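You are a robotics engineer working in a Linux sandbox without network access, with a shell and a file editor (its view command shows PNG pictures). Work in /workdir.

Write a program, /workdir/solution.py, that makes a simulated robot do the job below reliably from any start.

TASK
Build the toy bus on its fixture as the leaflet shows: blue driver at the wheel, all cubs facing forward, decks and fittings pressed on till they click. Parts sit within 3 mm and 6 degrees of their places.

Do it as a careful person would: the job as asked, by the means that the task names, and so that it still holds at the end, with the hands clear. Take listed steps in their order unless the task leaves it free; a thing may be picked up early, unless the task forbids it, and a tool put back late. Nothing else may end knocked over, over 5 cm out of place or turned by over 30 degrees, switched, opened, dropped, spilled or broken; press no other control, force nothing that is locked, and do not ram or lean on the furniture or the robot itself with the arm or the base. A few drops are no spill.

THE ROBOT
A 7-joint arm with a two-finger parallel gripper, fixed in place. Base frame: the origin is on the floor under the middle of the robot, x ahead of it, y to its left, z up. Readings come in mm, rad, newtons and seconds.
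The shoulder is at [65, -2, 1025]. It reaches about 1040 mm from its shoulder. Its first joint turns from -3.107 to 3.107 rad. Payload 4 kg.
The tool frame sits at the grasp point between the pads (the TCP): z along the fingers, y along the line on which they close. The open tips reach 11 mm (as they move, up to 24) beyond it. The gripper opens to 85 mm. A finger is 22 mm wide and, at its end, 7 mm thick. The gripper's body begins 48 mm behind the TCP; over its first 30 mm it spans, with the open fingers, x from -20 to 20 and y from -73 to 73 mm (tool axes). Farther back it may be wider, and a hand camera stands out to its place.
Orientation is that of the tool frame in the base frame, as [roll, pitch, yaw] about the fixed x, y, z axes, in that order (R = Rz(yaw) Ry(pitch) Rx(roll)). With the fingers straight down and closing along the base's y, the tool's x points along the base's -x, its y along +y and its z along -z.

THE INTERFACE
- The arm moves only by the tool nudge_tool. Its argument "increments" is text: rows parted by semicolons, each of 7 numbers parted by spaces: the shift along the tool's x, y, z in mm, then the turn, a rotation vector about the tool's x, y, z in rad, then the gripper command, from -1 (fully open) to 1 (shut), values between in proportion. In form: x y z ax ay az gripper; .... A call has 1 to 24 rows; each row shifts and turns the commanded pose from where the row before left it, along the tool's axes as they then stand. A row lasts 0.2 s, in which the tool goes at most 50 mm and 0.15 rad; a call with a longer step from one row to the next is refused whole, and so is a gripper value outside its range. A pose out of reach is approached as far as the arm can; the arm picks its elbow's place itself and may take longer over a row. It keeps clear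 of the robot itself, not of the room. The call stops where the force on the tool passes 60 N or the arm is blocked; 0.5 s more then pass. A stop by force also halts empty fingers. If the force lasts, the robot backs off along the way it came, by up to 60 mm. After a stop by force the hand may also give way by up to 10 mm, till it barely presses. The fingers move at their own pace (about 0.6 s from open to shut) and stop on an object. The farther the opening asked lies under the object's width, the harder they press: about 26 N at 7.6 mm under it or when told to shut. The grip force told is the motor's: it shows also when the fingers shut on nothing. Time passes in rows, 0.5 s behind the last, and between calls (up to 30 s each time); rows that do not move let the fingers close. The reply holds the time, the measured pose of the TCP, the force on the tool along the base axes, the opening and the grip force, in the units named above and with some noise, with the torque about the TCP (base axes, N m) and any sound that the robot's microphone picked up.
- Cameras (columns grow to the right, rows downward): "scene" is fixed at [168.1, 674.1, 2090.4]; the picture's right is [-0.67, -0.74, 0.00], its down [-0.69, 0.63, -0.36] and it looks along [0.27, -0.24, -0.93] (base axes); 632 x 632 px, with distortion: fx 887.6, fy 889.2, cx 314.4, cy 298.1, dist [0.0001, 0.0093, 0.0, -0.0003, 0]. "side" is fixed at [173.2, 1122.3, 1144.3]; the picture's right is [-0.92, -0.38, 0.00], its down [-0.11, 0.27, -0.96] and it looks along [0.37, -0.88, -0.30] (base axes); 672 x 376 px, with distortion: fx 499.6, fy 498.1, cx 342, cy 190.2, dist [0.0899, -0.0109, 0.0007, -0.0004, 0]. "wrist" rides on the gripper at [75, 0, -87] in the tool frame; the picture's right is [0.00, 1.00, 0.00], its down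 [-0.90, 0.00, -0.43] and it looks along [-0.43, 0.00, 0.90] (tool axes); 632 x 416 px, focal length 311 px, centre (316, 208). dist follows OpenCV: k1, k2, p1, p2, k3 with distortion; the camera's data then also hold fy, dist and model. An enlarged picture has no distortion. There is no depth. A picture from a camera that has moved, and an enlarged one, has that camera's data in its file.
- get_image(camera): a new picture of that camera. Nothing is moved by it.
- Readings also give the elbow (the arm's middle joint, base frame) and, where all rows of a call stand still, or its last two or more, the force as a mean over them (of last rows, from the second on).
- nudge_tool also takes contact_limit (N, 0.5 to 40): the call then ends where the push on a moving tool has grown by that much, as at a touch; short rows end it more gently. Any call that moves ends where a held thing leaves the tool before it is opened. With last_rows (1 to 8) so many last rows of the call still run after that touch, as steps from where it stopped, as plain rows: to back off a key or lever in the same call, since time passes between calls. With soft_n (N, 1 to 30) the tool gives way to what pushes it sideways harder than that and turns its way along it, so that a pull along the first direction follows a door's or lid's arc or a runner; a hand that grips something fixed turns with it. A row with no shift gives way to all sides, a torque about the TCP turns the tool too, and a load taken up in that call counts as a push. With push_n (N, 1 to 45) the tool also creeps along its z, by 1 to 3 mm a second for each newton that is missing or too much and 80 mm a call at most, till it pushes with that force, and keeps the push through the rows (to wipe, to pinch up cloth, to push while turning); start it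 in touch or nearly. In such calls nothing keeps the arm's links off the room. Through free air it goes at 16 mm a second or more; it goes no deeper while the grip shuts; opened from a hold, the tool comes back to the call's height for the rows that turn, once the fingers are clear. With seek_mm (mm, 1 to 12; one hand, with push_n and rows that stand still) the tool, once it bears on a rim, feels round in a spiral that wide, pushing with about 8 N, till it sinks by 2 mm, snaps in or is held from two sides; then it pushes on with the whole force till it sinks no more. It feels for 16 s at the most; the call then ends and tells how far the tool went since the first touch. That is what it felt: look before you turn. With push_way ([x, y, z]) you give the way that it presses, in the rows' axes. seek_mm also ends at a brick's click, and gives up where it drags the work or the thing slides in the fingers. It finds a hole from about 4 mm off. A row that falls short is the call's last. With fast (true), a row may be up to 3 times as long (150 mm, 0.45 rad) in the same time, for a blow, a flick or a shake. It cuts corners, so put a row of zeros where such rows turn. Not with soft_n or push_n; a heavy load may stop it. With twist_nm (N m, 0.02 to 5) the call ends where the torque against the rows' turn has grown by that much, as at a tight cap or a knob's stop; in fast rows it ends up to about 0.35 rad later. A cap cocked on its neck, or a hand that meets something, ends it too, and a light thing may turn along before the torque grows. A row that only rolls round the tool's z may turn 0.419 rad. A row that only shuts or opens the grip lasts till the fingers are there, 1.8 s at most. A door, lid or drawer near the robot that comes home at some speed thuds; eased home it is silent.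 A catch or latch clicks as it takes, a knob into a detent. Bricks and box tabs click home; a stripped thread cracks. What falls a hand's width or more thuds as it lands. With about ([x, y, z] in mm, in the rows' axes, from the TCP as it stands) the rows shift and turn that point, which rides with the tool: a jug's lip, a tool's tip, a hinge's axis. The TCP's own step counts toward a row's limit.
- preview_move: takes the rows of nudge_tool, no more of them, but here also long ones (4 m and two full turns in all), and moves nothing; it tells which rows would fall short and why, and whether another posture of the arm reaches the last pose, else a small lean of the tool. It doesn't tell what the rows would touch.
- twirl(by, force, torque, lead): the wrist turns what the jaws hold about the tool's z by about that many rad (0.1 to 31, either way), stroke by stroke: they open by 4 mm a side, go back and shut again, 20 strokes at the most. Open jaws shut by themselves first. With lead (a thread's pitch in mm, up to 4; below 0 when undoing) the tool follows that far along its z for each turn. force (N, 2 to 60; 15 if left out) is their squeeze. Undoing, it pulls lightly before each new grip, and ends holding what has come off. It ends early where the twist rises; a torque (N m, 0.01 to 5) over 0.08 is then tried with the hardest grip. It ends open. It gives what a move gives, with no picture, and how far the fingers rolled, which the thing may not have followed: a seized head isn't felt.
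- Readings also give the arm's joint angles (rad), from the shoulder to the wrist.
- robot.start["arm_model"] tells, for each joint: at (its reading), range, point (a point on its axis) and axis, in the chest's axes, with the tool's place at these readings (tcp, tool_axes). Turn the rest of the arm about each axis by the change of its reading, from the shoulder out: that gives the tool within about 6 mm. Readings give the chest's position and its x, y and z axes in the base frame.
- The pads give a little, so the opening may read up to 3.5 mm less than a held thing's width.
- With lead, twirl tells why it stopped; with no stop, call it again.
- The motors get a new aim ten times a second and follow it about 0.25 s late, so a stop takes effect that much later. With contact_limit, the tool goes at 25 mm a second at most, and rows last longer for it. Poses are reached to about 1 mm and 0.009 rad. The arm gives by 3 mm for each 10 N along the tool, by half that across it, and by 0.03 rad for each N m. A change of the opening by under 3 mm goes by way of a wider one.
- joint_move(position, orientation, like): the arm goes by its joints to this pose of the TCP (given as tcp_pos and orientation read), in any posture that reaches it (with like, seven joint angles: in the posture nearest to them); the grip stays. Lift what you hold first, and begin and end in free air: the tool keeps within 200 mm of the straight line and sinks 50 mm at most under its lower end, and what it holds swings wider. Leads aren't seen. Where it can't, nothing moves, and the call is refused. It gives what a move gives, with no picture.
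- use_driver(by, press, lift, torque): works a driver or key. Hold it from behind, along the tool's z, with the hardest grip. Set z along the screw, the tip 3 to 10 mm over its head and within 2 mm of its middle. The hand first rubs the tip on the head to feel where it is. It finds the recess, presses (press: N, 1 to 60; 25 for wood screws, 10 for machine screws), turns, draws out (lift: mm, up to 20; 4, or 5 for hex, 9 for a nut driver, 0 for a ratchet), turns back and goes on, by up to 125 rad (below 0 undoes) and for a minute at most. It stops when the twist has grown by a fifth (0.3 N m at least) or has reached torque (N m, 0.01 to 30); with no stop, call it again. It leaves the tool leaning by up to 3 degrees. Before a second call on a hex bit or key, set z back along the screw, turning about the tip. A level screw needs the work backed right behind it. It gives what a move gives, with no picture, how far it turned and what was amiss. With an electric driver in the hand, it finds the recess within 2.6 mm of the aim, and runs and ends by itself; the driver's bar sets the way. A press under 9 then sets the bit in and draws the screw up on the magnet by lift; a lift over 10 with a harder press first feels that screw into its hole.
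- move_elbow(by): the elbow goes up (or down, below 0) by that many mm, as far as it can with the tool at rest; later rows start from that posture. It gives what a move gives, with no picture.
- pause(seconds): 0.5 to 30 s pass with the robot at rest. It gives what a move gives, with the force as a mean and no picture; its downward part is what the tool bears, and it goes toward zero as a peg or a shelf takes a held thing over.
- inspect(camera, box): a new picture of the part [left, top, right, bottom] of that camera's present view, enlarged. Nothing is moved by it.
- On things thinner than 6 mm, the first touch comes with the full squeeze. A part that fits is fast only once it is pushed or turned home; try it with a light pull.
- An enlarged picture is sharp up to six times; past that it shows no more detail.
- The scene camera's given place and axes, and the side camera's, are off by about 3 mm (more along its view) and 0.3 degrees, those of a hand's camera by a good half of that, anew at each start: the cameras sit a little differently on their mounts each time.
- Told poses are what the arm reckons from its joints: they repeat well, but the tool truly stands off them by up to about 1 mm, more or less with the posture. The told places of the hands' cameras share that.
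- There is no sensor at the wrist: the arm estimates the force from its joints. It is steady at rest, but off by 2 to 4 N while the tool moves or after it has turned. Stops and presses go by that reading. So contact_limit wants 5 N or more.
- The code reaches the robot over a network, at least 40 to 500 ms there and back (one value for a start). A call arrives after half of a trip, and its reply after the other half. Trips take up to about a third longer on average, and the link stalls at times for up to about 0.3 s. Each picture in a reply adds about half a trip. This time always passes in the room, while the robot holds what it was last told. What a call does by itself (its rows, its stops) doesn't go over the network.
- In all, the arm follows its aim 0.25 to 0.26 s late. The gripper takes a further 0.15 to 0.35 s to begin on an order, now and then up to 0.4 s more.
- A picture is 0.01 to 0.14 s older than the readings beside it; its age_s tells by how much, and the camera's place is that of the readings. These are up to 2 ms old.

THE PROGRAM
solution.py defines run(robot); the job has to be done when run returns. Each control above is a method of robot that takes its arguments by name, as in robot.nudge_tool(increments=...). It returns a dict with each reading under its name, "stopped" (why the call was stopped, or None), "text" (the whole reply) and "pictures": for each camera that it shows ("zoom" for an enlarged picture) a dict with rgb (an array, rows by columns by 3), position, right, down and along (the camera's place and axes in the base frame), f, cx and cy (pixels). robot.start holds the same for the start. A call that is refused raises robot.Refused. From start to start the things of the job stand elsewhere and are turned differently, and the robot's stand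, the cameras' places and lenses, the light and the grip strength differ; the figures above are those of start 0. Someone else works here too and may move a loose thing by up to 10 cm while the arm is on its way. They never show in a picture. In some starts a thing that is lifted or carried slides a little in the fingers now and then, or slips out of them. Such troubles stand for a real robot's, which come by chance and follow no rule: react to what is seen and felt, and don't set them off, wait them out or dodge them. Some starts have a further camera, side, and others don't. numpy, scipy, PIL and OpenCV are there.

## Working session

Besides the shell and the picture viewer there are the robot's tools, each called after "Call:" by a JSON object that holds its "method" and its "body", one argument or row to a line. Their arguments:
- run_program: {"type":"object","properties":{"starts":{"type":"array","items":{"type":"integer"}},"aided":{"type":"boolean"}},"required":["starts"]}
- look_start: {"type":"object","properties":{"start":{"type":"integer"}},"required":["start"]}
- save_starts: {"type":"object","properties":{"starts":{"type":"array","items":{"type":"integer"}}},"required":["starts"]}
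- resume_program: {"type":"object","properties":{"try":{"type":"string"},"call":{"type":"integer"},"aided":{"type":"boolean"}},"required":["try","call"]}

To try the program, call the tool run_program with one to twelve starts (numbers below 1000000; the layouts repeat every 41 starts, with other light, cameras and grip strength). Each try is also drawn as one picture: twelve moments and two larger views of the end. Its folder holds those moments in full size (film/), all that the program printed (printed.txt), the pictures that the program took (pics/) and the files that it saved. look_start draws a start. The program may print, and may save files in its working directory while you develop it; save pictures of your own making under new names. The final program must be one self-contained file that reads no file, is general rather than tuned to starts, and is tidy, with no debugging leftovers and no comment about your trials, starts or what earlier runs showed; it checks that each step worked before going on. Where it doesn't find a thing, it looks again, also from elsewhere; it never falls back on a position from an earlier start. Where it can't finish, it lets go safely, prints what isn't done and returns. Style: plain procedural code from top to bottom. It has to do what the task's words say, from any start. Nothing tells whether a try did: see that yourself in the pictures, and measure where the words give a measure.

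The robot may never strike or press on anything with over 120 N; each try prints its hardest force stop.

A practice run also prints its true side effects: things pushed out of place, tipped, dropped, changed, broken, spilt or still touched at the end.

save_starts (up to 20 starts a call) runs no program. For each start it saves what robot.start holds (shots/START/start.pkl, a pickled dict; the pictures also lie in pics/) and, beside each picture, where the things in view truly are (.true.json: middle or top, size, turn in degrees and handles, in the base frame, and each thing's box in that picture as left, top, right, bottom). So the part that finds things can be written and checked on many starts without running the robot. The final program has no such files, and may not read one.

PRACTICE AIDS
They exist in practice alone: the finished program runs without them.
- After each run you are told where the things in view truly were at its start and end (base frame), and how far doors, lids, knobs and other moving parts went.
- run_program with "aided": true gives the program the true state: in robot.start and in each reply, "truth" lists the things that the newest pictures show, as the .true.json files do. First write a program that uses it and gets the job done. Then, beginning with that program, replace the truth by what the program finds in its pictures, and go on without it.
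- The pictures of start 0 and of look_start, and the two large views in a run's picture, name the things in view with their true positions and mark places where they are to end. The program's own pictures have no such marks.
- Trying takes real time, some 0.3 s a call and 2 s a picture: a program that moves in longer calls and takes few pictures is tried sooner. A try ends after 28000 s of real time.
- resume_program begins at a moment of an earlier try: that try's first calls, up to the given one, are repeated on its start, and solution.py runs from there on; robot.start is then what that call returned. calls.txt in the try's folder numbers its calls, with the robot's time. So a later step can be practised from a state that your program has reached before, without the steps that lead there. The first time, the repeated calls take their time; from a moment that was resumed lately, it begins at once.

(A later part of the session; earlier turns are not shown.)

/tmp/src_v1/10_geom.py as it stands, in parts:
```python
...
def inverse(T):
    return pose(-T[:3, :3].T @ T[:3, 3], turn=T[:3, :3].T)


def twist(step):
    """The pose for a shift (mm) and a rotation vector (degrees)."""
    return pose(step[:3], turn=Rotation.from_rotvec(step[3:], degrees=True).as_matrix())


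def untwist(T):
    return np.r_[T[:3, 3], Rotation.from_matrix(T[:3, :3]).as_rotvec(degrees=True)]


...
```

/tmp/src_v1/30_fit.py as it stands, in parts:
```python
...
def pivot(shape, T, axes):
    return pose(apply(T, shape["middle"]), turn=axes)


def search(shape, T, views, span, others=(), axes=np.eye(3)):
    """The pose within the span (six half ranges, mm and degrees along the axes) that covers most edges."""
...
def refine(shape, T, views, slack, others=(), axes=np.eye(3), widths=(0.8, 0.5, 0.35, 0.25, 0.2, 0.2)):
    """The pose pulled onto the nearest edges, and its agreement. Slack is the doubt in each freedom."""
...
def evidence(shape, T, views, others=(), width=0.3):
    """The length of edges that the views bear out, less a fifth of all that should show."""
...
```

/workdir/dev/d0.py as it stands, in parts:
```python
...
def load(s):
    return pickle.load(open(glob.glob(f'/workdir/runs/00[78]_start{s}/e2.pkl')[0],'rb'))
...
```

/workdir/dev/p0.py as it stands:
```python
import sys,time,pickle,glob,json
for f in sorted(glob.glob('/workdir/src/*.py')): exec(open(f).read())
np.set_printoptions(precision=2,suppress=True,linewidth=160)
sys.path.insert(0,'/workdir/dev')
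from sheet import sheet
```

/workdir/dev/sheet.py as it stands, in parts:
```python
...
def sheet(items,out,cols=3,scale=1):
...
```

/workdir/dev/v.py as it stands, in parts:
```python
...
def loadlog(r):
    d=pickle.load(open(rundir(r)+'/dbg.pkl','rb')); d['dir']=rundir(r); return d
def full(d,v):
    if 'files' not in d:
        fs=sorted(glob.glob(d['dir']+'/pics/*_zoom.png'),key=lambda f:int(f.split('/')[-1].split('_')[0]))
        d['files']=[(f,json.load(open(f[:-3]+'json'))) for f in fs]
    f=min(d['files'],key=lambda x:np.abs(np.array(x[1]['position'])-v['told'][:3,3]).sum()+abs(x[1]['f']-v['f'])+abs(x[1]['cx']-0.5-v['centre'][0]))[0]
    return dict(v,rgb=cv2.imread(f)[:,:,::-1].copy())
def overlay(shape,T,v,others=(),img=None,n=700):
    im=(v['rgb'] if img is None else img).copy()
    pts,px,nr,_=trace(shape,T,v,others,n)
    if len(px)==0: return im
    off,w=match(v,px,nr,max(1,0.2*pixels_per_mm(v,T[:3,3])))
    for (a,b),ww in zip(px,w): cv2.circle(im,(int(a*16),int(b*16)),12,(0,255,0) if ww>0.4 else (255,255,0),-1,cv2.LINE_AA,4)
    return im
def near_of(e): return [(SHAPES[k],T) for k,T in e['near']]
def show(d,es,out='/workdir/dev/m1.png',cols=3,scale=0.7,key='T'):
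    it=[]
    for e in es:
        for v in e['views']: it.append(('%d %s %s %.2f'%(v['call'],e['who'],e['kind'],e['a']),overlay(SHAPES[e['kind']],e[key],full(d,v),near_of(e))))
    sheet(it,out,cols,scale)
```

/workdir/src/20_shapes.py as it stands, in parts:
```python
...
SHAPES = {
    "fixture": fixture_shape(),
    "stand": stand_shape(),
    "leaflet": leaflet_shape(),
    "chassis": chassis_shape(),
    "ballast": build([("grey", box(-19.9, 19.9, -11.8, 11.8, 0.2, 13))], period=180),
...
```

View /workdir/runs/013_start1/film.png

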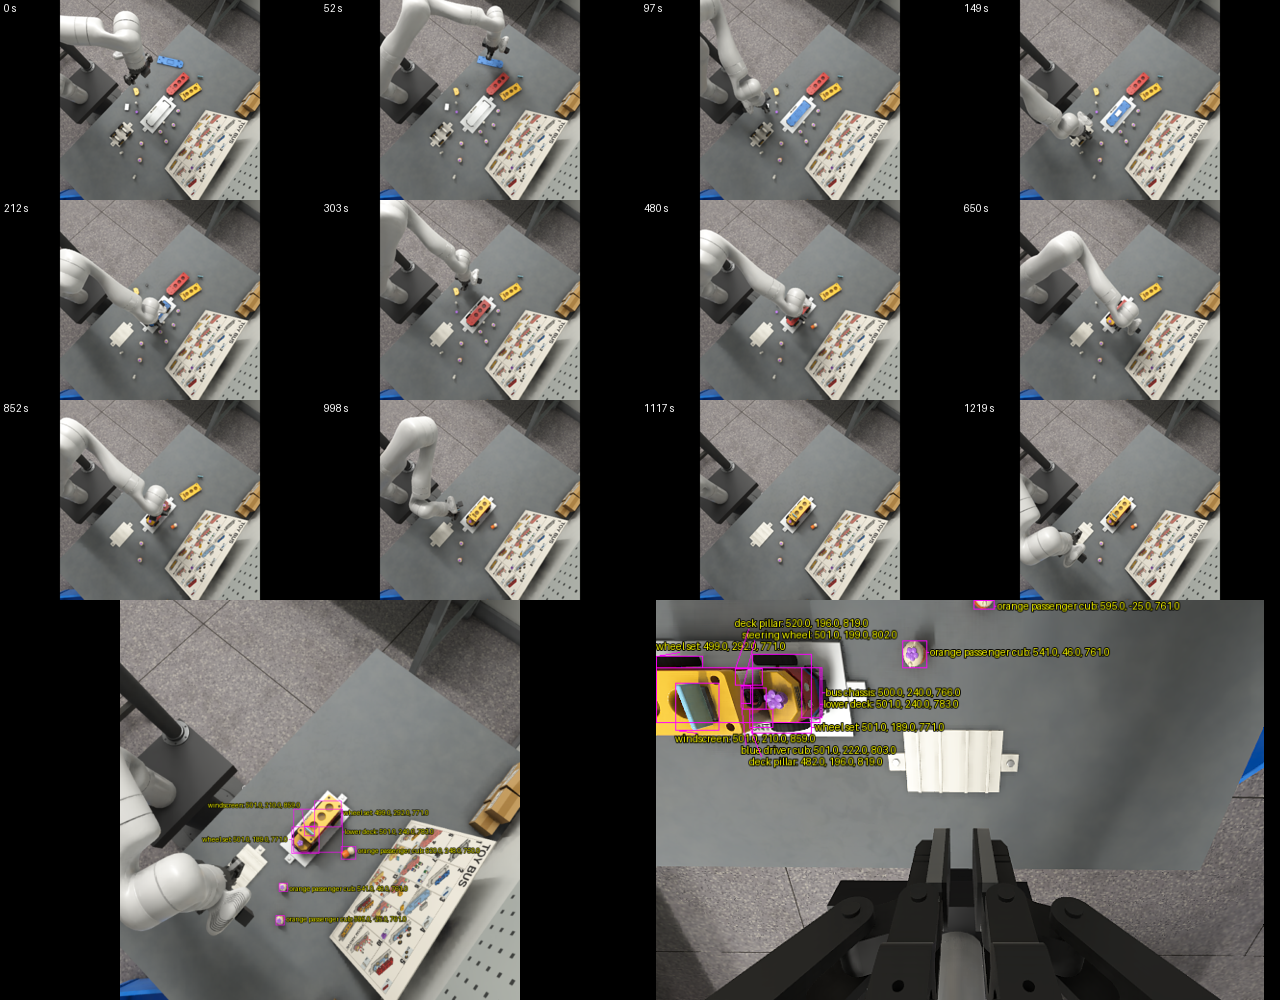

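```bash
cd /workdir && cat > dev/t.py <<'E'
exec(open('/workdir/dev/v.py').read())
d=loadlog('013_start1/')
es=[];seen=set()
for e in d['log']:
    c=e['views'][-1]['call']
    if 185<=c<=243 and c not in seen: seen.add(c); es.append(e)
show(d,es,cols=5,scale=0.45)
for e in d['log']:
    c=e['views'][-1]['call']
    if c in(187,216,240): print(c,e['kind'],e['T'][:3,3],[(k,T[:3,3].round()) for k,T in e['near'] if k in('cub','pillar')])
E
python3 dev/t.py
```

```text
Traceback (most recent call last):
  File "/workdir/dev/t.py", line 2, in <module>
    d=loadlog('013_start1/')
  File "<string>", line 4, in loadlog
FileNotFoundError: [Errno 2] No such file or directory: '/workdir/runs/013_start1/film/dbg.pkl'
```

View /workdir/dev/m1.png

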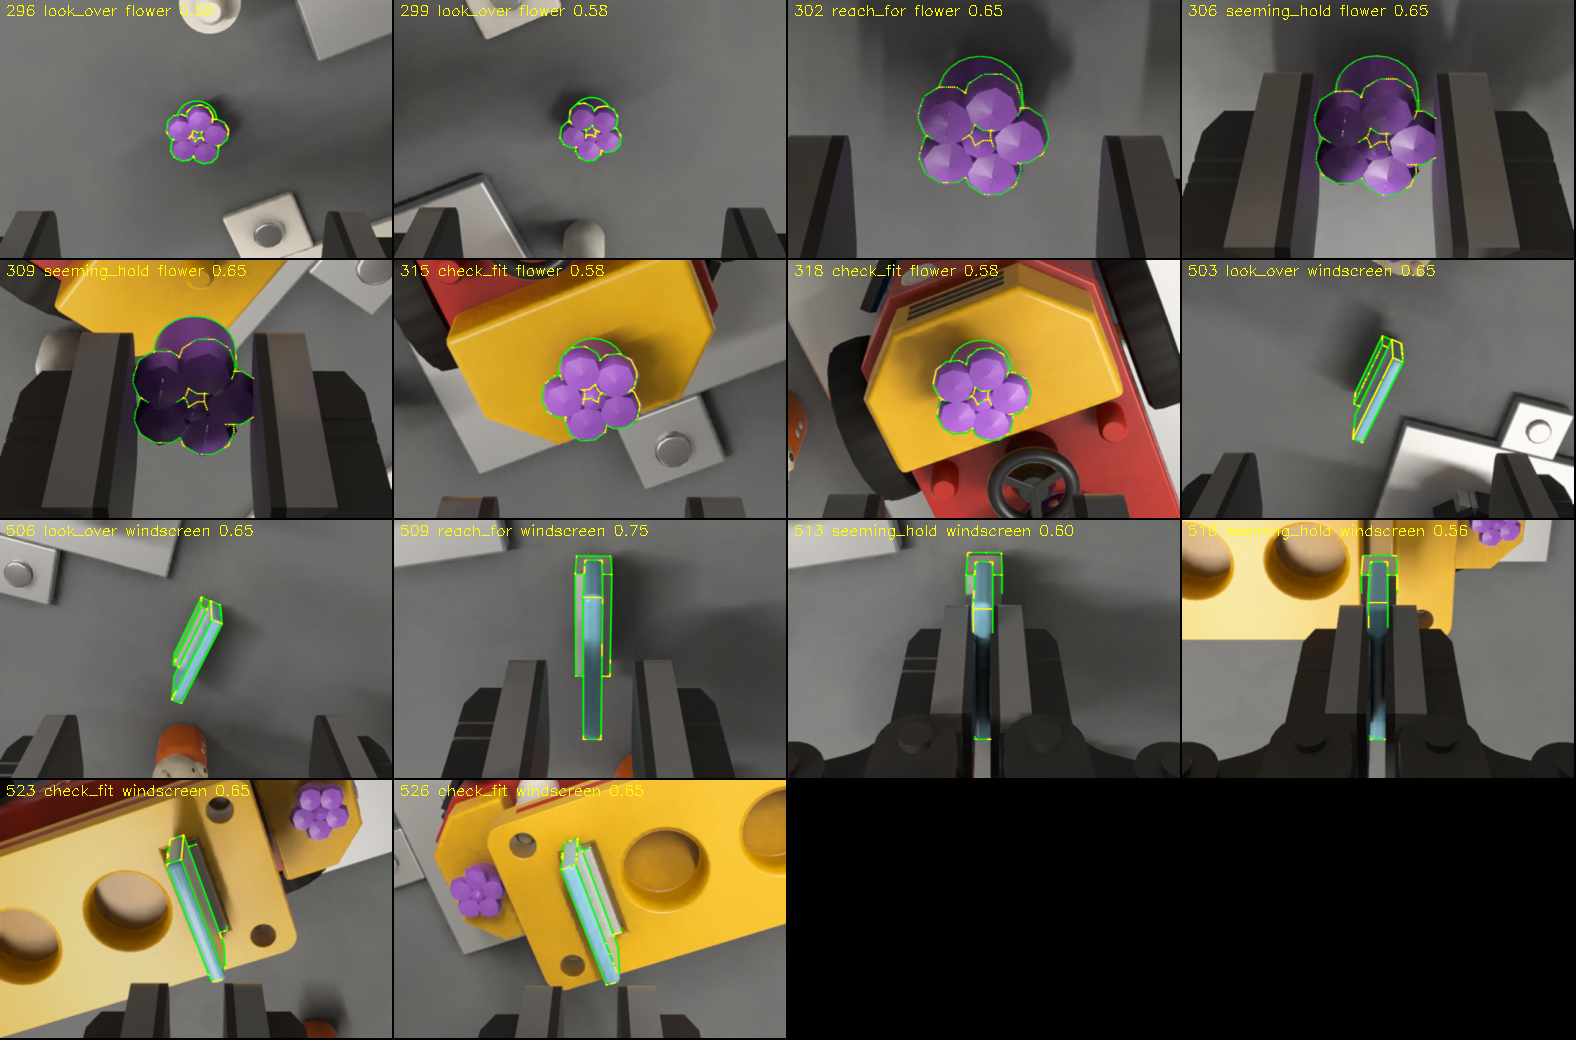

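```bash
cd /workdir && sed -i "s#^def rundir.*#def rundir(r): return sorted(glob.glob(f'/workdir/runs/{r}*'),key=len)[0]#" dev/v.py && sed -i "s#013_start1/#013_start1#" dev/t.py && cat > dev/lg.sh <<'E'
#!/bin/bash
f=/workdir/runs/$1/log.txt; [ -f $f ] || f=/workdir/runs/$1/printed.txt
sed -e 's/the force on the tool changed by as much as was asked.*tool got/TOUCH/' $f | cut -c1-${2:-230}
E
python3 dev/t.py
```

```text
187 cub [580.9  167.32 740.74] [('cub', array([642., 148., 741.])), ('cub', array([614., 248., 741.])), ('pillar', array([561., 221., 741.]))]
187 cub [641.83 148.52 740.59] [('cub', array([581., 167., 741.])), ('cub', array([614., 248., 741.])), ('pillar', array([561., 221., 741.]))]
187 pillar [560.85 220.88 740.89] [('cub', array([642., 149., 741.])), ('cub', array([581., 167., 741.])), ('cub', array([614., 248., 741.])), ('cub', array([581., 330., 741.]))]
216 cub [641.59 148.65 740.84] [('cub', array([581., 167., 741.])), ('pillar', array([561., 221., 741.]))]
216 cub [580.86 167.32 740.74] [('cub', array([642., 149., 741.])), ('pillar', array([561., 221., 741.]))]
240 cub [580.91 329.49 740.79] [('cub', array([501., 294., 783.])), ('pillar', array([561., 221., 741.]))]
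240 cub [580.9  329.5  740.89] [('cub', array([501., 294., 783.])), ('pillar', array([561., 221., 741.]))]
```

View /workdir/dev/m1.png

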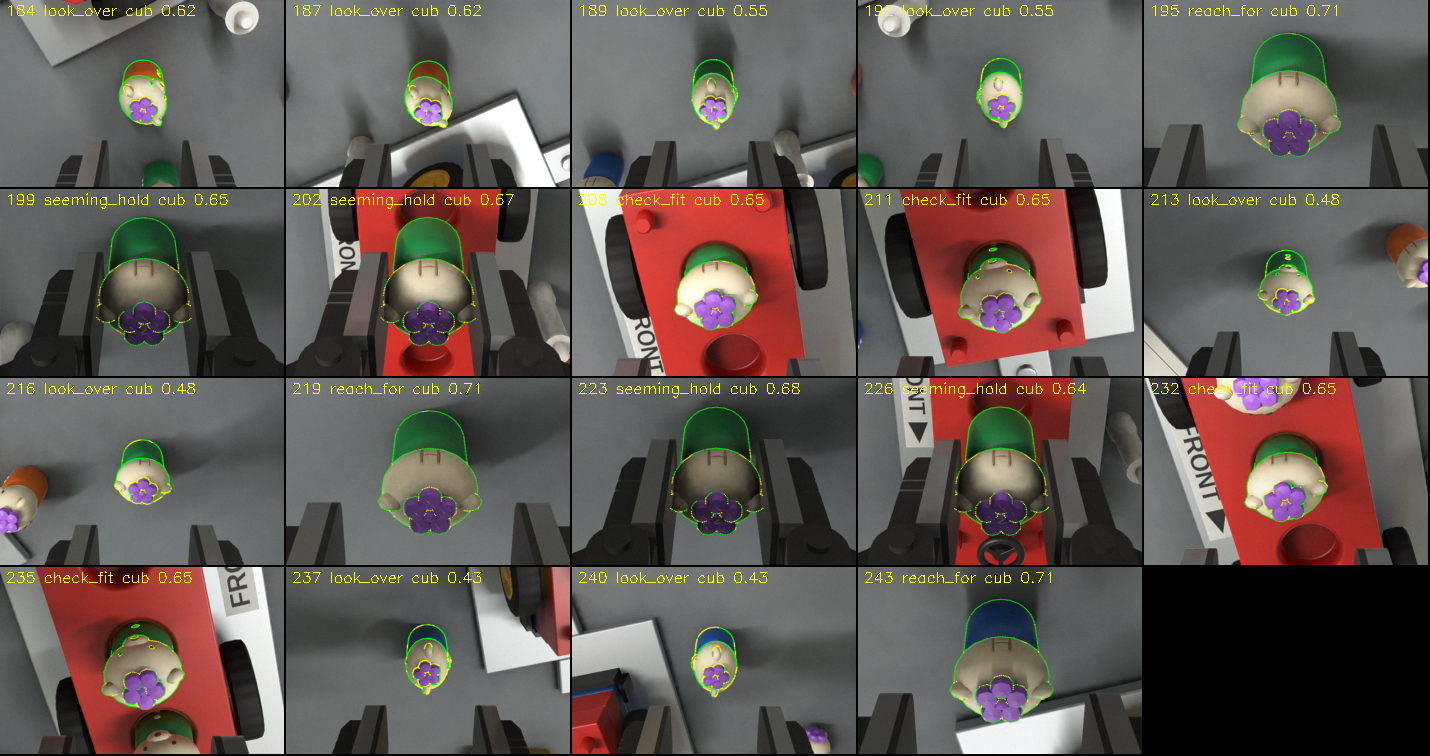

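```bash
cd /workdir && for s in 9 12; do echo "=== $s"; dev/lg.sh 013_start$s 200 | grep -B7 -A3 -m2 Setback; done; echo === 8;  dev/lg.sh 013_start8 200 | grep -B12 -A14 -m1 Setback; echo === 7;  dev/lg.sh 013_start7 200 | grep -B8 -A12 -m1 Setback; echo === 0;  dev/lg.sh 013_start0 200 | grep -B4 -A4 Setback
```

```text
=== 9
    [489] stopped in row 17: TOUCH tcp [499.3 308.7 882.5] w 4.1
  pressed 9: off [-0.36  0.13 -0.44] F [0.6 0.4 2.2]
  fit[496] check_fit windscreen a=0.61 d= [-0.28 -0.05  0.69  0.55  0.14  0.45]
STEP 17 ('cub', 'orange', 'upper deck', (-39, 0, 4)) call 496 t=922 cpu 71
  fit[501] look_over cub a=0.57 d= [-0.53 -0.49  0.18  0.   -0.   -0.15]
  pick cub [596.58 160.45 740.3 ] yaw 169.6 lean 0 tilt 0 w 25.2 37.2 room 5.7 to [499.58 394.87 840.42] {'blue': 0.0, 'green': 0.0, 'orange': 1.6}
  fit[504] reach_for cub a=0.01 d= [ 3.3   4.28  0.    0.   -0.    0.  ]
Setback: the cub has been moved
STOCK call 516 lacking {} gone [] new ['cub [523, 174, 751] 0.59 LEAN 86']
  fit[521] look_over cub a=0.43 d= [-0.16 -0.04 -0.05 -0.   -0.   -0.67]
  fit[521] REST cub a=0.43 d= [-0.17 -0.05 -0.07 -0.   -0.   -0.64]
Setback: the cub offers no grip
STOCK call 534 lacking {} gone [] new ['cub [523, 174, 751] 0.59 LEAN 86']
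  fit[539] look_over cub a=0.42 d= [-0.63  0.    0.07 -0.   -0.    0.77]
  fit[539] REST cub a=0.43 d= [-0.64 -0.01  0.1  -0.   -0.    0.79]
=== 12
STEP 1 ('ballast', None, 'chassis', (0, 0, 8)) call 47 t=77 cpu 12
  fit[52] look_over ballast a=0.73 d= [-0.52  0.25 -0.33 -0.    0.    0.41]
  pick ballast [452.03 301.06 740.68] yaw 128.1 lean 0 tilt 0 w 39.8 51.8 room 6.0 to [600.7  291.13 765.21] 
  fit[55] reach_for ballast a=0.70 d= [-0.42  0.24  0.   -0.    0.   -0.07]
  fit[59] seeming_hold ballast a=0.88 d= [ 0.11 -0.11  0.07  0.    1.94 -0.  ]
  held w=40.0 f=39.3
    [61] stopped in row 8: the held thing left the tool; the commanded pose is now the measured one tcp [572.9 294.3 833.7] w 26.0
Setback: the arm didn't get there: stopped in row 8: the held thing left the tool; the commanded pose is now the measured one
STOCK call 74 lacking {} gone ['steering wheel'] new ['steering wheel [517, 348, 747] 0.46 LEAN 77', 'ballast [487, 345, 741] 0.73']
  fit[79] check_fit chassis a=0.63 d= [-0.   -0.48  0.11  0.05 -0.3   0.03]
  fit[89] look_over ballast a=0.72 d= [-0.49  0.45  0.15  0.   -0.    0.45]
--
  held w=52.1 f=39.5
  fit[186] seeming_hold lower deck a=0.54 d= [-0.42  0.04  0.18 -0.   -1.01  0.  ]
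    [189] heard: snap | stopped in row 17: TOUCH tcp [600.6 304.5 796.2] w 52.1
  pressed 9: off [-0.37 -1.   -0.17] F [-1.8  0.3  1.9]
  fit[196] check_fit lower deck a=0.56 d= [-0.46  0.49  0.   -0.26 -0.26 -0.33]
STEP 5 ('steering wheel', None, 'lower deck', (41, 0, 30)) call 196 t=321 cpu 35
  fit[201] look_over steering wheel a=0.52 d= [-0.39  0.13  0.11  0.   -0.    1.86]
Setback: the steering wheel offers no grip
STOCK call 213 lacking {} gone [] new ['steering wheel [517, 348, 747] 0.50 LEAN 77']
  fit[218] look_over steering wheel a=0.43 d= [-0.16  0.03  0.03  0.   -0.    0.14]
  fit[218] REST steering wheel a=0.43 d= [-0.17  0.03  0.01  0.   -0.    0.08]
=== 8
  fit[126] check_fit chassis a=0.60 d= [-0.1   0.07 -0.07 -0.01 -0.81  0.01]
  fit[131] check_bus wheel set a=0.74 d= [ 0.26  0.13  0.17  0.9  -0.05  0.05]
  fit[131] check_bus wheel set a=0.71 d= [0.12 0.42 0.24 0.46 0.67 0.23]
  fit[131] check_bus ballast a=0.73 d= [ 0.09  0.17  0.24 -0.29 -0.42 -0.28]
STEP 4 ('lower deck', None, 'chassis', (0, 0, 8)) call 131 t=244 cpu 23
  fit[136] look_over lower deck a=0.68 d= [-0.51  0.41  0.14 -0.   -0.    0.02]
  fit[136] look_over upper deck a=0.80 d= [ 2.12  1.42  0.   -0.    0.   -0.21]
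  pick lower deck [576.46 462.03 740.17] yaw -100.1 lean 0 tilt 0 w 52 64 room 6.0 to [550.27 239.74 764.33] 
  fit[139] reach_for lower deck a=0.70 d= [-0.02  0.16  0.    0.   -0.    0.13]
  fit[143] seeming_hold lower deck a=0.68 d= [-0.4   0.01 -0.05 -0.   -0.16  0.  ]
  held w=51.9 f=24.8
    [145] stopped in row 10: the held thing left the tool; the commanded pose is now the measured one tcp [550.7 238.9 834. ] w 38.0
Setback: the arm didn't get there: stopped in row 10: the held thing left the tool; the commanded pose is now the measured one
STOCK call 186 lacking {'lower deck': 1} gone ['cub'] new ['cub [623, 286, 740] 0.31']
  fit[190] check_fit chassis a=0.31 d= [-0.34 -0.29  0.41 -0.01  0.13 -0.08]
Setback: the chassis isn't in its place
STOCK call 230 lacking {'chassis': 1, 'lower deck': 1} gone [] new []
STEP 0 ('chassis', None, 'fixture', (0, 0, 16)) call 230 t=422 cpu 85
Setback: the chassis or the fixture isn't to be found
STOCK call 270 lacking {'chassis': 1, 'lower deck': 1} gone [] new []
Setback: the chassis or the fixture isn't to be found
STOCK call 310 lacking {'chassis': 1, 'lower deck': 1} gone [] new []
Setback: the chassis or the fixture isn't to be found
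STOCK call 350 lacking {'chassis': 1, 'lower deck': 1} gone [] new []
Setback: the chassis or the fixture isn't to be found
Not done: chassis, lower deck, steering wheel, cub, cub, cub, bonnet, flower, pillar, pillar, pillar, pillar, upper deck, windscreen, cub, cub, cub
END call 352 pics 193 t=626
=== 7
  fit[27] look_over chassis a=0.77 d= [-0.75  0.55  0.45  0.    0.    0.18]
  fit[27] look_over lower deck a=0.84 d= [-0.3   1.05  0.   -0.    0.    0.03]
  fit[27] look_over cub a=0.00 d= [-0.  0.  0.  0.  0.  0.]
  pick chassis [363.5  345.98 741.1 ] yaw 88.5 lean 0 tilt 0 w 52 64 room 6.0 to [450.22 139.86 757.05] 
  fit[30] reach_for chassis a=0.72 d= [ 0.13  0.06  0.   -0.   -0.    0.03]
  fit[34] seeming_hold chassis a=0.64 d= [ 0.15 -0.14  0.35 -0.   -0.43 -0.  ]
  held w=51.9 f=28.2
    [36] stopped in row 8: the held thing left the tool; the commanded pose is now the measured one tcp [387.6 310.9 827.7] w 37.9
Setback: the arm didn't get there: stopped in row 8: the held thing left the tool; the commanded pose is now the measured one
STOCK call 49 lacking {} gone [] new ['chassis [369, 336, 740] 0.67']
  fit[54] look_over chassis a=0.70 d= [-0.65  0.46  0.49  0.   -0.    0.2 ]
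  fit[54] look_over lower deck a=0.74 d= [-0.01  0.07  0.   -0.   -0.    0.24]
  fit[54] look_over cub a=0.70 d= [ 0.55  0.46  0.    0.    0.   -0.65]
  pick chassis [368.62 336.54 740.94] yaw 80.6 lean 0 tilt 0 w 52 64 room 6.0 to [450.22 139.86 757.05] 
  fit[58] reach_for chassis a=0.67 d= [ 0.    0.08  0.   -0.    0.    0.01]
  fit[62] seeming_hold chassis a=0.65 d= [ 0.05 -0.12  0.51 -0.   -0.44 -0.  ]
  held w=51.9 f=27.9
  fit[66] seeming_hold chassis a=0.62 d= [-0.04 -0.05  0.05 -0.   -0.39 -0.  ]
    [68] stopped in row 17: TOUCH tcp [450.5 139.5 778.7] w 51.9
  pressed 9: off [0.28 0.05 0.09] F [-0.2 -0.7  0.6]
  fit[75] check_fit chassis a=0.67 d= [ 0.62  0.24  0.24  0.1  -0.    0.28]
=== 0
  fit[141] look_over lower deck a=0.69 d= [-0.7   0.54  0.07  0.   -0.    0.13]
  fit[141] look_over upper deck a=0.71 d= [ 0.71  0.69  0.   -0.   -0.    0.25]
  pick lower deck [571.46 526.39 741.  ] yaw -91.0 lean 0 tilt 12 w 52 64 room 6.0 to [552.23 240.33 765.23] 
  fit[144] reach_for lower deck a=0.04 d= [-1.55 -1.82 -0.    0.   -0.   -0.18]
Setback: the lower deck has been moved
STOCK call 157 lacking {} gone [] new ['lower deck [609, 600, 741] 0.72']
  fit[163] look_over lower deck a=0.73 d= [-0.22  0.01  0.3   0.   -0.    0.09]
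  fit[163] look_over upper deck a=0.77 d= [-0.2  -0.68  0.   -0.   -0.   -0.11]
  pick lower deck [608.66 599.99 741.03] yaw -89.9 lean 0 tilt 36 w 52 64 room 6.0 to [552.23 240.33 765.23] 
--
  fit[449] check_bus cub a=0.67 d= [-0.28 -0.13  0.68  0.48  0.66  0.01]
STEP 15 ('upper deck', None, 'lower deck', (-16, 0, 72)) call 449 t=797 cpu 82
  fit[454] look_over upper deck a=0.79 d= [-1.09 -0.44  0.4  -0.   -0.    0.1 ]
  RAKE upper deck [709.6  531.17 741.23] [677.17 465.19 741.23]
Setback: the arm didn't get there: None
  RAKE upper deck [709.6  531.17 741.23] [677.17 465.19 741.23]
Setback: the arm didn't get there: None
  RAKE upper deck [709.6  531.17 741.23] [677.17 465.19 741.23]
  fit[463] reach_for upper deck a=0.78 d= [-0.97  0.02  0.    0.   -0.   -0.13]
    [466] stopped in row 15: TOUCH tcp [700.4 513.3 773.7] w 60.5
  fit[473] look_over upper deck a=0.19 d= [ 2.51  4.93  0.07 -0.   -0.    0.35]
--
  pressed 9: off [ 0.04 -0.16 20.12] F [-1.7  1.4  0.5]
    [541] the tool went since the first touch: [0.1, -2.1, -12.2] | stopped in row 2: it sank and bears again, or is held from two sides; the commanded pose is now the measured one tcp [543.3 207.5 88
    [543] stopped in row 6: TOUCH tcp [543.2 207.7 885.1] w 4.1
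  pressed 9: off [-0.1   0.25  7.72] F [0.8 0.6 2.6]
Setback: the windscreen doesn't go into its place
    [546] stopped in row 8: TOUCH tcp [446.9 227.8 781.1] w 4.1
  pressed 6: off [0.27 0.31 7.52] F [0.7 1.3 3.9]
  fit[553] check_fit upper deck a=0.75 d= [-0.46 -0.92  0.16 -0.07 -0.35  0.02]
  fit[563] look_over windscreen a=0.71 d= [ 0.66  3.56 -0.17  0.   -0.    0.29]
```

```bash
cd /workdir && echo === 2;  dev/lg.sh 013_start2 200 | grep -B14 -A6 -m1 Setback; echo === 6;  dev/lg.sh 013_start6 200 | grep -B22 -A8 -m1 Setback; grep -h SLID -B1 runs/013_start*/printed.txt | grep -v '^--' | paste - - | awk '{$1=$1};1' | cut -c1-170
```

```text
=== 2
  pressed 9: off [ 0.15 -0.25  1.19] F [-1.6  0.7  1. ]
  fit[163] check_fit lower deck a=0.48 d= [-0.03 -0.2  -0.63 -0.17 -0.57  0.37]
STEP 5 ('steering wheel', None, 'lower deck', (41, 0, 30)) call 163 t=263 cpu 24
  fit[168] look_over steering wheel a=0.59 d= [ 0.8  -1.17  0.25 -0.    0.   -7.46]
  fit[168] look_over bonnet a=0.51 d= [ 0.   -0.64  0.   -0.   -0.    0.17]
  pick steering wheel [411.28 167.93 740.63] yaw 71.2 lean 0 tilt 0 w 19 31 room 6.0 to [550.43  99.27 794.38] 
  fit[171] reach_for steering wheel a=0.76 d= [-0.45 -0.34 -0.    0.   -0.    0.07]
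  fit[175] seeming_hold steering wheel a=0.56 d= [-0.4  -0.1   0.22  0.   -1.4  -0.  ]
  held w=19.2 f=24.7
  fit[178] seeming_hold steering wheel a=0.37 d= [-4.64 -0.1   4.63  0.    7.62  0.  ]
  SLID [-8.14 -0.1   4.89  0.    7.62  0.  ]
    [182] stopped in row 17: TOUCH tcp [560.7  99.6 832. ] w 18.8
  pressed 9: off [1.67 0.32 0.16] F [ 0.8 -0.2  0.4]
  fit[189] check_fit steering wheel a=0.14 d= [-1.24 -0.31 -0.8  -0.23 -0.37  7.08]
Setback: the steering wheel isn't in its place
STOCK call 202 lacking {} gone [] new ['steering wheel [617, 249, 746] 0.36 LEAN 76']
  fit[207] look_over steering wheel a=0.17 d= [-2.29 -0.9  -0.    0.   -0.   -6.35]
  fit[207] REST steering wheel a=0.15 d= [   0.76  -15.05    0.   -161.69   -6.8    37.84]
Setback: the steering wheel isn't where it was
STOCK call 231 lacking {} gone [] new ['steering wheel [686, 150, 746] 0.33 LEAN 76']
  fit[236] look_over steering wheel a=0.14 d= [ 0.5   1.22  0.    0.    0.   94.16]
=== 6
  pick pillar [ 561.16 -135.78  740.78] yaw -9.8 lean 0 tilt 0 w 11.6 23.6 room 5.8 to [618.67 195.31 794.53] 
  fit[397] reach_for pillar a=0.66 d= [-0.12  0.21  0.   -0.   -0.   -0.  ]
  fit[401] seeming_hold pillar a=0.50 d= [-0.38  0.15  1.5   0.    0.74  0.  ]
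  held w=11.6 f=34.6
  fit[404] seeming_hold pillar a=0.57 d= [-0.79 -0.15  1.22  0.    0.22 -0.  ]
    [408] heard: snap | stopped in row 17: TOUCH tcp [619.1 195.7 844.6] w 11.6
  pressed 9: off [0.54 0.45 0.15] F [-1.  -0.4  1.9]
  fit[415] check_fit pillar a=0.54 d= [ 0.35  0.41  0.27  0.07 -0.15 -4.48]
  fit[420] check_fit lower deck a=0.51 d= [ 0.39  1.57  0.77  1.28 -1.35  0.44]
  fit[425] check_bus cub a=0.58 d= [ 0.23  0.19  0.46  2.15  0.1  -1.64]
  fit[425] check_bus cub a=0.56 d= [-0.28 -0.03  1.55  0.5   0.69  1.35]
  fit[425] check_bus cub a=0.66 d= [-0.49 -0.23  1.84  0.14  0.23  2.74]
STEP 15 ('upper deck', None, 'lower deck', (-16, 0, 72)) call 425 t=802 cpu 74
  fit[430] look_over upper deck a=0.79 d= [-0.68 -0.68  0.18  0.   -0.    0.12]
  pick upper deck [755.05 565.01 740.31] yaw 10.1 lean 0 tilt 48 w 52 64 room 5.9 to [508.59 428.96 740.53] 
  fit[433] reach_for upper deck a=0.77 d= [-0.2  -0.19  0.    0.   -0.   -0.08]
  fit[437] seeming_hold upper deck a=0.79 d= [-0.82  0.1   1.11 -0.    0.85  0.  ]
  held w=52.0 f=34.7
  fit[440] seeming_hold upper deck a=0.81 d= [-0.13 -0.04  0.34 -0.   -0.01  0.  ]
    [444] stopped in row 17: TOUCH tcp [501.5 415.5 764.6] w 52.0
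  pressed 6: off [ 0.73  0.07 -0.12] F [1.8 0.2 0.7]
    [449] out of reach, approached as far as the arm can: row 11 (row 11: joint 7 at its end (1 is at the shoulder); short by 0.0 mm and 0.105 rad) tcp [508.  429.4 846. ] w 64.4
Setback: the arm didn't get there: None
    [451] out of reach, approached as far as the arm can: row 1 (row 1: joint 7 at its end (1 is at the shoulder); short by 7.0 mm and 0.0 rad) tcp [506.9 430.1 869.6] w 64.4
    [452] out of reach, approached as far as the arm can: row 1 (row 1: joint 7 at its end (1 is at the shoulder); short by 12.0 mm and 0.122 rad) tcp [506.6 430.1 869.6] w 64.4
Setback: the arm didn't get there: None
    [453] out of reach, approached as far as the arm can: row 1 (row 1: joint 7 at its end (1 is at the shoulder); short by 19.0 mm and 0.0 rad) tcp [505.6 430.8 880.4] w 64.4
    [454] out of reach, approached as far as the arm can: row 1 (row 1: joint 7 at its end (1 is at the shoulder); short by 17.0 mm and 0.122 rad) tcp [505.5 430.9 880.1] w 64.4
Setback: the arm didn't get there: None
    [455] out of reach, approached as far as the arm can: row 1 (row 1: joint 7 at its end (1 is at the shoulder); short by 20.0 mm and 0.0 rad) tcp [504.3 430.8 890.2] w 64.4
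    [456] out of reach, approached as far as the arm can: row 1 (row 1: joint 7 at its end (1 is at the shoulder); short by 21.0 mm and 0.122 rad) tcp [503.4 430.8 888.8] w 64.4
fit[93] seeming_hold wheel set a=0.66 d= [ 0.03 -0. -0.04 -0. -4.83 -0. ] SLID [ 0.48 -0. 0.08 -0. -4.83 -0. ]
fit[118] seeming_hold wheel set a=0.70 d= [-0.02 -0. -0.02 0. -4.1 -0. ] SLID [ 0.31 -0. -0.04 0. -4.1 -0. ]
fit[521] seeming_hold windscreen a=0.54 d= [ 1.64 0.04 -4.48 0. -10.5 0. ] SLID [ 5.8 0.04 -4.41 0. -10.5 0. ]
fit[527] seeming_hold windscreen a=0.60 d= [ 3.23 0.06 0.13 0. -10.23 0. ] SLID [ 6.51 0.06 -0.01 0. -10.23 0. ]
fit[573] seeming_hold windscreen a=0.61 d= [ 1.27 0.03 -2.9 -0. -3.14 0. ] SLID [ 2.54 0.03 -2.84 -0. -3.14 0. ]
fit[147] seeming_hold lower deck a=0.55 d= [ 0.29 -0.07 1.98 -0. 0.54 0. ] SLID [ 0.17 -0.07 2. -0. 0.54 0. ]
fit[465] seeming_hold upper deck a=0.62 d= [-1.03 0.03 0.82 -0. 0.47 -0. ] SLID [-1.16 0.03 0.86 -0. 0.47 -0. ]
fit[489] seeming_hold windscreen a=0.51 d= [ 3.89 -0.01 -7.06 -0. 0.89 -0. ] SLID [ 3.54 -0.01 -7.06 -0. 0.89 -0. ]
fit[502] seeming_hold windscreen a=0.36 d= [ 0.35 0.02 -4.33 0. 1.6 -0. ] SLID [-0.07 0.02 -4.11 0. 1.6 -0. ]
fit[88] seeming_hold wheel set a=0.66 d= [ 0.07 -0.03 -0.14 0. -3.69 -0. ] SLID [ 0.42 -0.03 -0.14 0. -3.69 -0. ]
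fit[170] seeming_hold steering wheel a=0.61 d= [-0.22 0.06 -1.94 -0. -0.25 0. ] SLID [-0.11 0.06 -1.89 -0. -0.25 0. ]
fit[91] seeming_hold wheel set a=0.67 d= [ 0.06 0.01 -0.11 0. -4.04 -0. ] SLID [ 0.42 0.01 -0.08 0. -4.04 -0. ]
fit[118] seeming_hold wheel set a=0.71 d= [ 0.07 -0. 0.02 0. -3.85 -0. ] SLID [ 0.39 -0. 0.07 0. -3.85 -0. ]
fit[152] seeming_hold lower deck a=0.64 d= [ 0.21 -0.01 1.23 -0. 0.13 0. ] SLID [ 0.18 -0.01 1.25 -0. 0.13 0. ]
fit[178] seeming_hold steering wheel a=0.37 d= [-4.64 -0.1 4.63 0. 7.62 0. ] SLID [-8.14 -0.1 4.89 0. 7.62 0. ]
fit[87] seeming_hold wheel set a=0.61 d= [ 0.08 -0.02 -0.18 0. -5.05 -0. ] SLID [ 0.55 -0.02 -0.16 0. -5.05 -0. ]
fit[149] seeming_hold lower deck a=0.62 d= [ 0.24 -0. 1.88 -0. 0.57 -0. ] SLID [ 0.13 -0. 1.9 -0. 0.57 -0. ]
fit[503] seeming_hold windscreen a=0.61 d= [ 2.88 -0.06 -3.68 -0. -3.04 -0. ] SLID [ 4.22 -0.06 -3.34 -0. -3.04 -0. ]
fit[515] seeming_hold windscreen a=0.48 d= [ 0.97 -0.04 -4.99 0. 6.13 -0. ] SLID [-1.39 -0.04 -4.85 0. 6.13 -0. ]
fit[89] seeming_hold wheel set a=0.68 d= [ 0. 0.01 -0.09 0. -3.44 -0. ] SLID [ 0.35 0.01 -0.05 0. -3.44 -0. ]
fit[152] seeming_hold lower deck a=0.63 d= [-0.46 -0.08 1.71 0. 0.29 -0. ] SLID [-0.52 -0.08 1.73 0. 0.29 -0. ]
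fit[117] seeming_hold wheel set a=0.66 d= [ 0.08 -0.01 -0.1 0. -4. -0. ] SLID [ 0.38 -0.01 -0.04 0. -4. -0. ]
fit[180] seeming_hold lower deck a=0.64 d= [ 0.21 0.05 1.34 -0. -0.11 -0. ] SLID [ 0.23 0.05 1.37 -0. -0.11 -0. ]
fit[495] seeming_hold windscreen a=0.59 d= [ 0.69 -0.11 -1.96 -0. -3.06 0. ] SLID [ 1.92 -0.11 -1.92 -0. -3.06 0. ]
fit[543] seeming_hold cub a=0.38 d= [ 0.21 0.19 -2.06 -0. -1.25 -0. ] SLID [ 0.67 0.19 -2.02 -0. -1.25 -0. ]
fit[85] seeming_hold wheel set a=0.70 d= [ 0.01 -0.01 5.36 0. -9.62 -0. ] SLID [ 0.89 -0.01 5.5 0. -9.62 -0. ]
fit[87] seeming_hold wheel set a=0.66 d= [ 0.03 -0. -0.06 -0. -3.39 0. ] SLID [ 0.33 -0. -0.04 -0. -3.39 0. ]
fit[148] seeming_hold lower deck a=0.63 d= [-0.45 -0.05 1.42 0. 0.23 0. ] SLID [-0.5 -0.05 1.44 0. 0.23 0. ]
```

```bash
cd /workdir && cat > dev/t.py <<'E'
exec(open('/workdir/dev/v.py').read())
it=[]
for r,cs in (('013_start2',(175,178,189)),('013_start9',(521,)),('013_start12',(201,)),('013_start8',(190,)),('013_start1',(571,))):
    d=loadlog(r); seen=set()
    for e in d['log'][::-1]:
        c=e['views'][-1]['call']
        if c in cs and c not in seen and e['kind']!='xx':
            seen.add(c)
            for v in e['views']: it.append(('%s %d %s %.2f'%(r[4:],v['call'],e['kind'],e['a']),overlay(SHAPES[e['kind']],e['T'],full(d,v),near_of(e))))
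sheet(it,'/workdir/dev/m1.png',4,0.62)
E
python3 dev/t.py; head -c 1500 runs/013_start6/calls.txt; python3 - <<'E'
import pickle
s=pickle.load(open('/workdir/shots/6/start.pkl','rb'))
print(s['arm_model']); print([k for k in s])
E
```

```text
1 5.5 s nudge_tool
2 8.0 s nudge_tool
3 8.3 s get_image
4 8.7 s inspect
5 9.1 s inspect
6 9.4 s inspect
7 9.8 s inspect
8 10.2 s inspect
9 10.5 s inspect
10 10.9 s inspect
11 11.3 s inspect
12 11.6 s inspect
13 28.5 s nudge_tool
14 33.7 s nudge_tool
15 34.0 s inspect
16 37.5 s nudge_tool
17 37.7 s inspect
18 41.2 s nudge_tool
19 41.4 s inspect
20 44.9 s nudge_tool
21 45.1 s inspect
22 45.5 s inspect
23 48.6 s nudge_tool
24 48.9 s inspect
25 54.7 s nudge_tool
26 55.7 s nudge_tool
27 56.0 s inspect
28 57.9 s nudge_tool
29 59.2 s nudge_tool
30 59.5 s inspect
31 60.8 s nudge_tool
32 63.7 s nudge_tool
33 65.0 s nudge_tool
34 65.3 s inspect
35 66.6 s nudge_tool
36 70.8 s nudge_tool
37 71.0 s inspect
38 72.2 s nudge_tool
39 73.4 s nudge_tool
40 74.4 s nudge_tool
41 78.7 s nudge_tool
42 80.0 s nudge_tool
43 81.2 s nudge_tool
44 83.0 s nudge_tool
45 83.2 s inspect
46 88.9 s nudge_tool
47 89.9 s nudge_tool
48 90.1 s inspect
49 92.8 s nudge_tool
50 93.1 s inspect
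51 98.8 s nudge_tool
52 100.2 s nudge_tool
53 100.5 s inspect
54 102.4 s nudge_tool
55 106.6 s nudge_tool
56 106.8 s inspect
57 108.2 s nudge_tool
58 110.5 s nudge_tool
59 111.9 s nudge_tool
60 112.1 s inspect
61 113.5 s nudge_tool
62 116.1 s nudge_tool
63 116.3 s inspect
64 117.5 s nudge_tool
65 118.4 s nudge_tool
66 119.6 s nudge_tool
67 123.8 s nudge_tool
68 125.3 s nudge_tool
69 126.5 s nudge_tool
70 128.5 s nudge_tool
71 128.8 s inspect
72 134.4 s nudge_tool
73 135.4 s nudge_tool
74 135.7 s inspect
75 138.2 s nudge_tool
76{'at': [-0.22637, 0.61785, -0.89064, 1.40394, 0.48014, 1.3446, 2.46231], 'range': [[-3.05433, 3.05433], [-2.19911, 2.19911], [-3.05433, 3.05433], [0.03491, 2.53073], [-3.05433, 3.05433], [-2.04204, 2.04204], [-3.05433, 3.05433]], 'point': [[60.0, 0.0, -128.4], [58.8, -5.2, 0.0], [176.1, -38.8, 171.5], [291.9, -61.4, 345.8], [446.9, 71.0, 302.0], [527.1, 136.0, 278.3], [527.0, 136.2, 110.8]], 'axis': [[0.0, 0.0, 1.0], [0.2245, 0.9745, 0.0], [-0.5646, 0.13, -0.8151], [-0.4763, 0.7551, 0.4504], [-0.7585, -0.612, 0.224], [-0.6279, 0.7783, 0.0004], [-0.0001, -0.0005, 1.0]], 'slides': [False, False, False, False, False, False, False], 'tcp': [527.1, 136.3, -31.2], 'tool_axes': [[-1.0, 0.0004, -0.0001], [0.0004, 1.0, 0.0005], [0.0001, 0.0005, -1.0]]}
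['stopped', 'text', 'time_s', 'tcp_pos', 'orientation', 'force', 'torque', 'gripper_width', 'gripper_force', 'joint angles', 'elbow', 'chest position', 'chest axes', 'pictures', 'arm_model']
```

View /workdir/dev/m1.png

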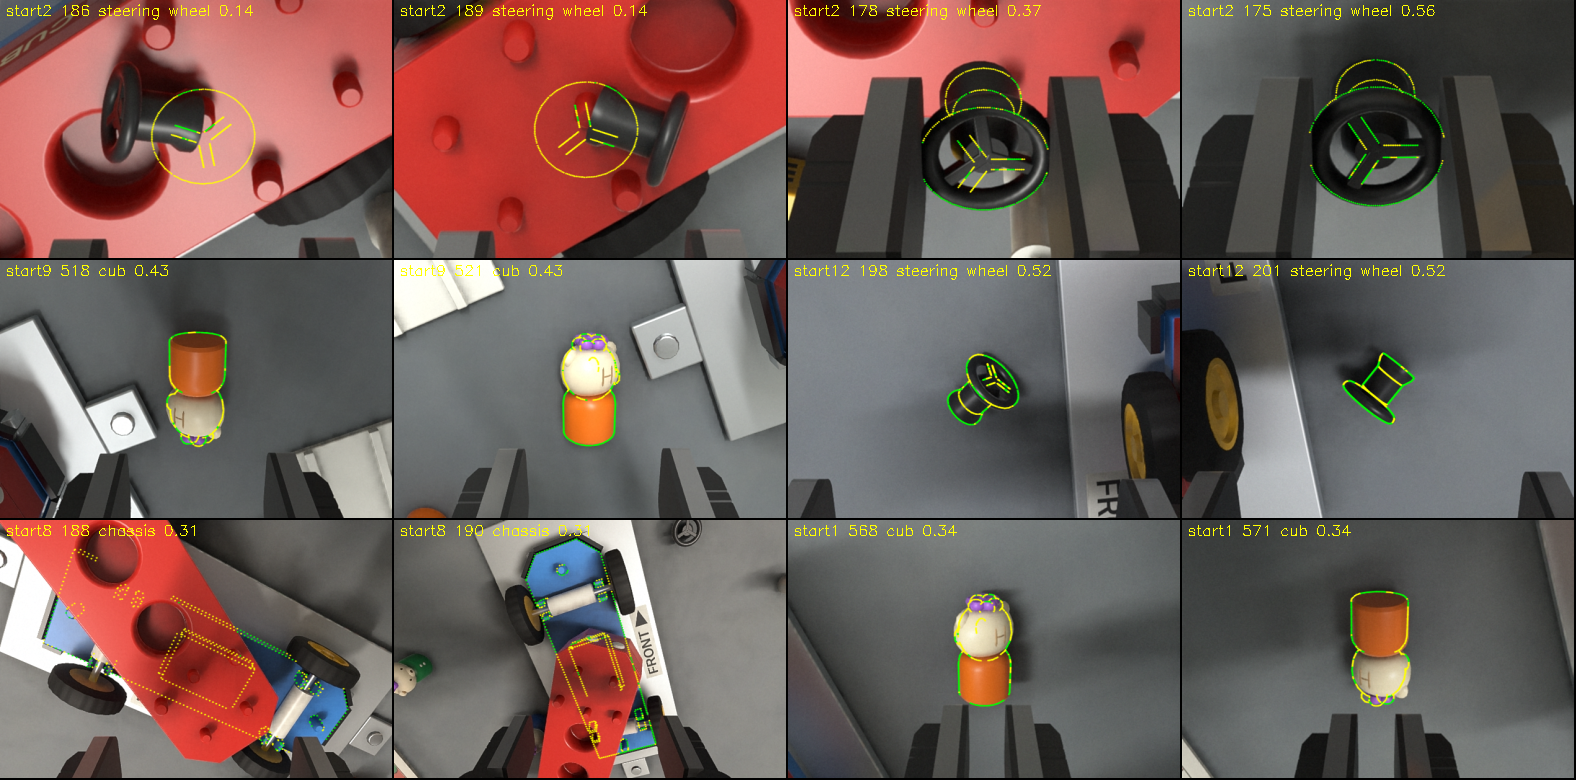

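```bash
cd /workdir && cat > dev/t.py <<'E'
exec(open('/workdir/dev/v.py').read())
it=[]
rng=np.random.default_rng(0)
for r,c0,c1 in (('013_start2',175,178),('013_start8',None,85)):
    d=loadlog(r)
    e=[e for e in d['log'] if e['views'][-1]['call']==c1][0]
    v=full(d,e['views'][0]); sh=SHAPES[e['kind']]; ax=v['tool'][:3,:3]
    res=[]
    for k in range(60):
        fr=pivot(sh,e['T0'],ax)
        T=fr@twist(rng.uniform(-1,1,6)*[8,0,8,0,20,60 if c0 else 0])@inverse(fr)@e['T0']
        T=search(sh,T,[v],(3,0,4,0,8,10 if c0 else 0),(),ax)
        T,a=refine(sh,T,[v],(3,0.3,3,2,8,8),(),ax)
        res.append((a,evidence(sh,T,[v]),untwist(inverse(fr)@T@inverse(e['T0'])@fr),T))
    res.sort(key=lambda x:-x[0])
    for x in res[:8]: print('%.2f %.1f'%x[:2],x[2])
    it+=[('raw',v['rgb']),('best',overlay(sh,res[0][3],v))]
    e0=[x for x in d['log'] if x['who']=='seeming_hold' and x['views'][-1]['call']<c1][-1]
    it.append(('before',full(d,e0['views'][0])['rgb']))
sheet(it,'/workdir/dev/m1.png',3,0.85)
E
python3 dev/t.py
```

```text
0.76 77.7 [ 0.47 -0.28 -1.51  2.97  0.86 21.97]
0.73 76.9 [ 0.19 -0.26 -1.21  2.79  0.32 21.64]
0.68 70.9 [ 1.04 -0.22 -2.27  2.5   1.76 22.19]
0.67 66.4 [-2.2  -0.16  1.71  1.61 -2.57 21.99]
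0.61 63.3 [-1.48 -0.15  1.59  2.25  1.97 21.28]
0.60 61.5 [-3.21 -0.24  2.48  1.87 -5.68 21.65]
0.53 52.2 [ 0.29 -0.28 -1.23  2.07  1.61 32.79]
0.50 46.7 [ 0.76 -0.26 -1.98  3.27  1.11 43.99]
0.72 228.8 [ 0.02 -0.01  5.36  0.04 11.92 -0.04]
0.72 228.8 [  0.01  -0.02   5.36   0.01 -12.22  -0.04]
0.72 228.1 [ 0.04 -0.02  5.35  0.03 10.09 -0.06]
0.71 226.0 [ 0.02 -0.01  5.36  0.02  9.25 -0.06]
0.71 226.6 [ 0.02 -0.02  5.37  0.03 10.33 -0.05]
0.71 225.0 [  0.01  -0.02   5.37   0.   -12.61  -0.04]
0.71 226.1 [ 0.02 -0.01  5.35  0.04 13.34 -0.03]
0.71 228.7 [ 0.04 -0.02  5.32  0.03 14.57 -0.03]
```

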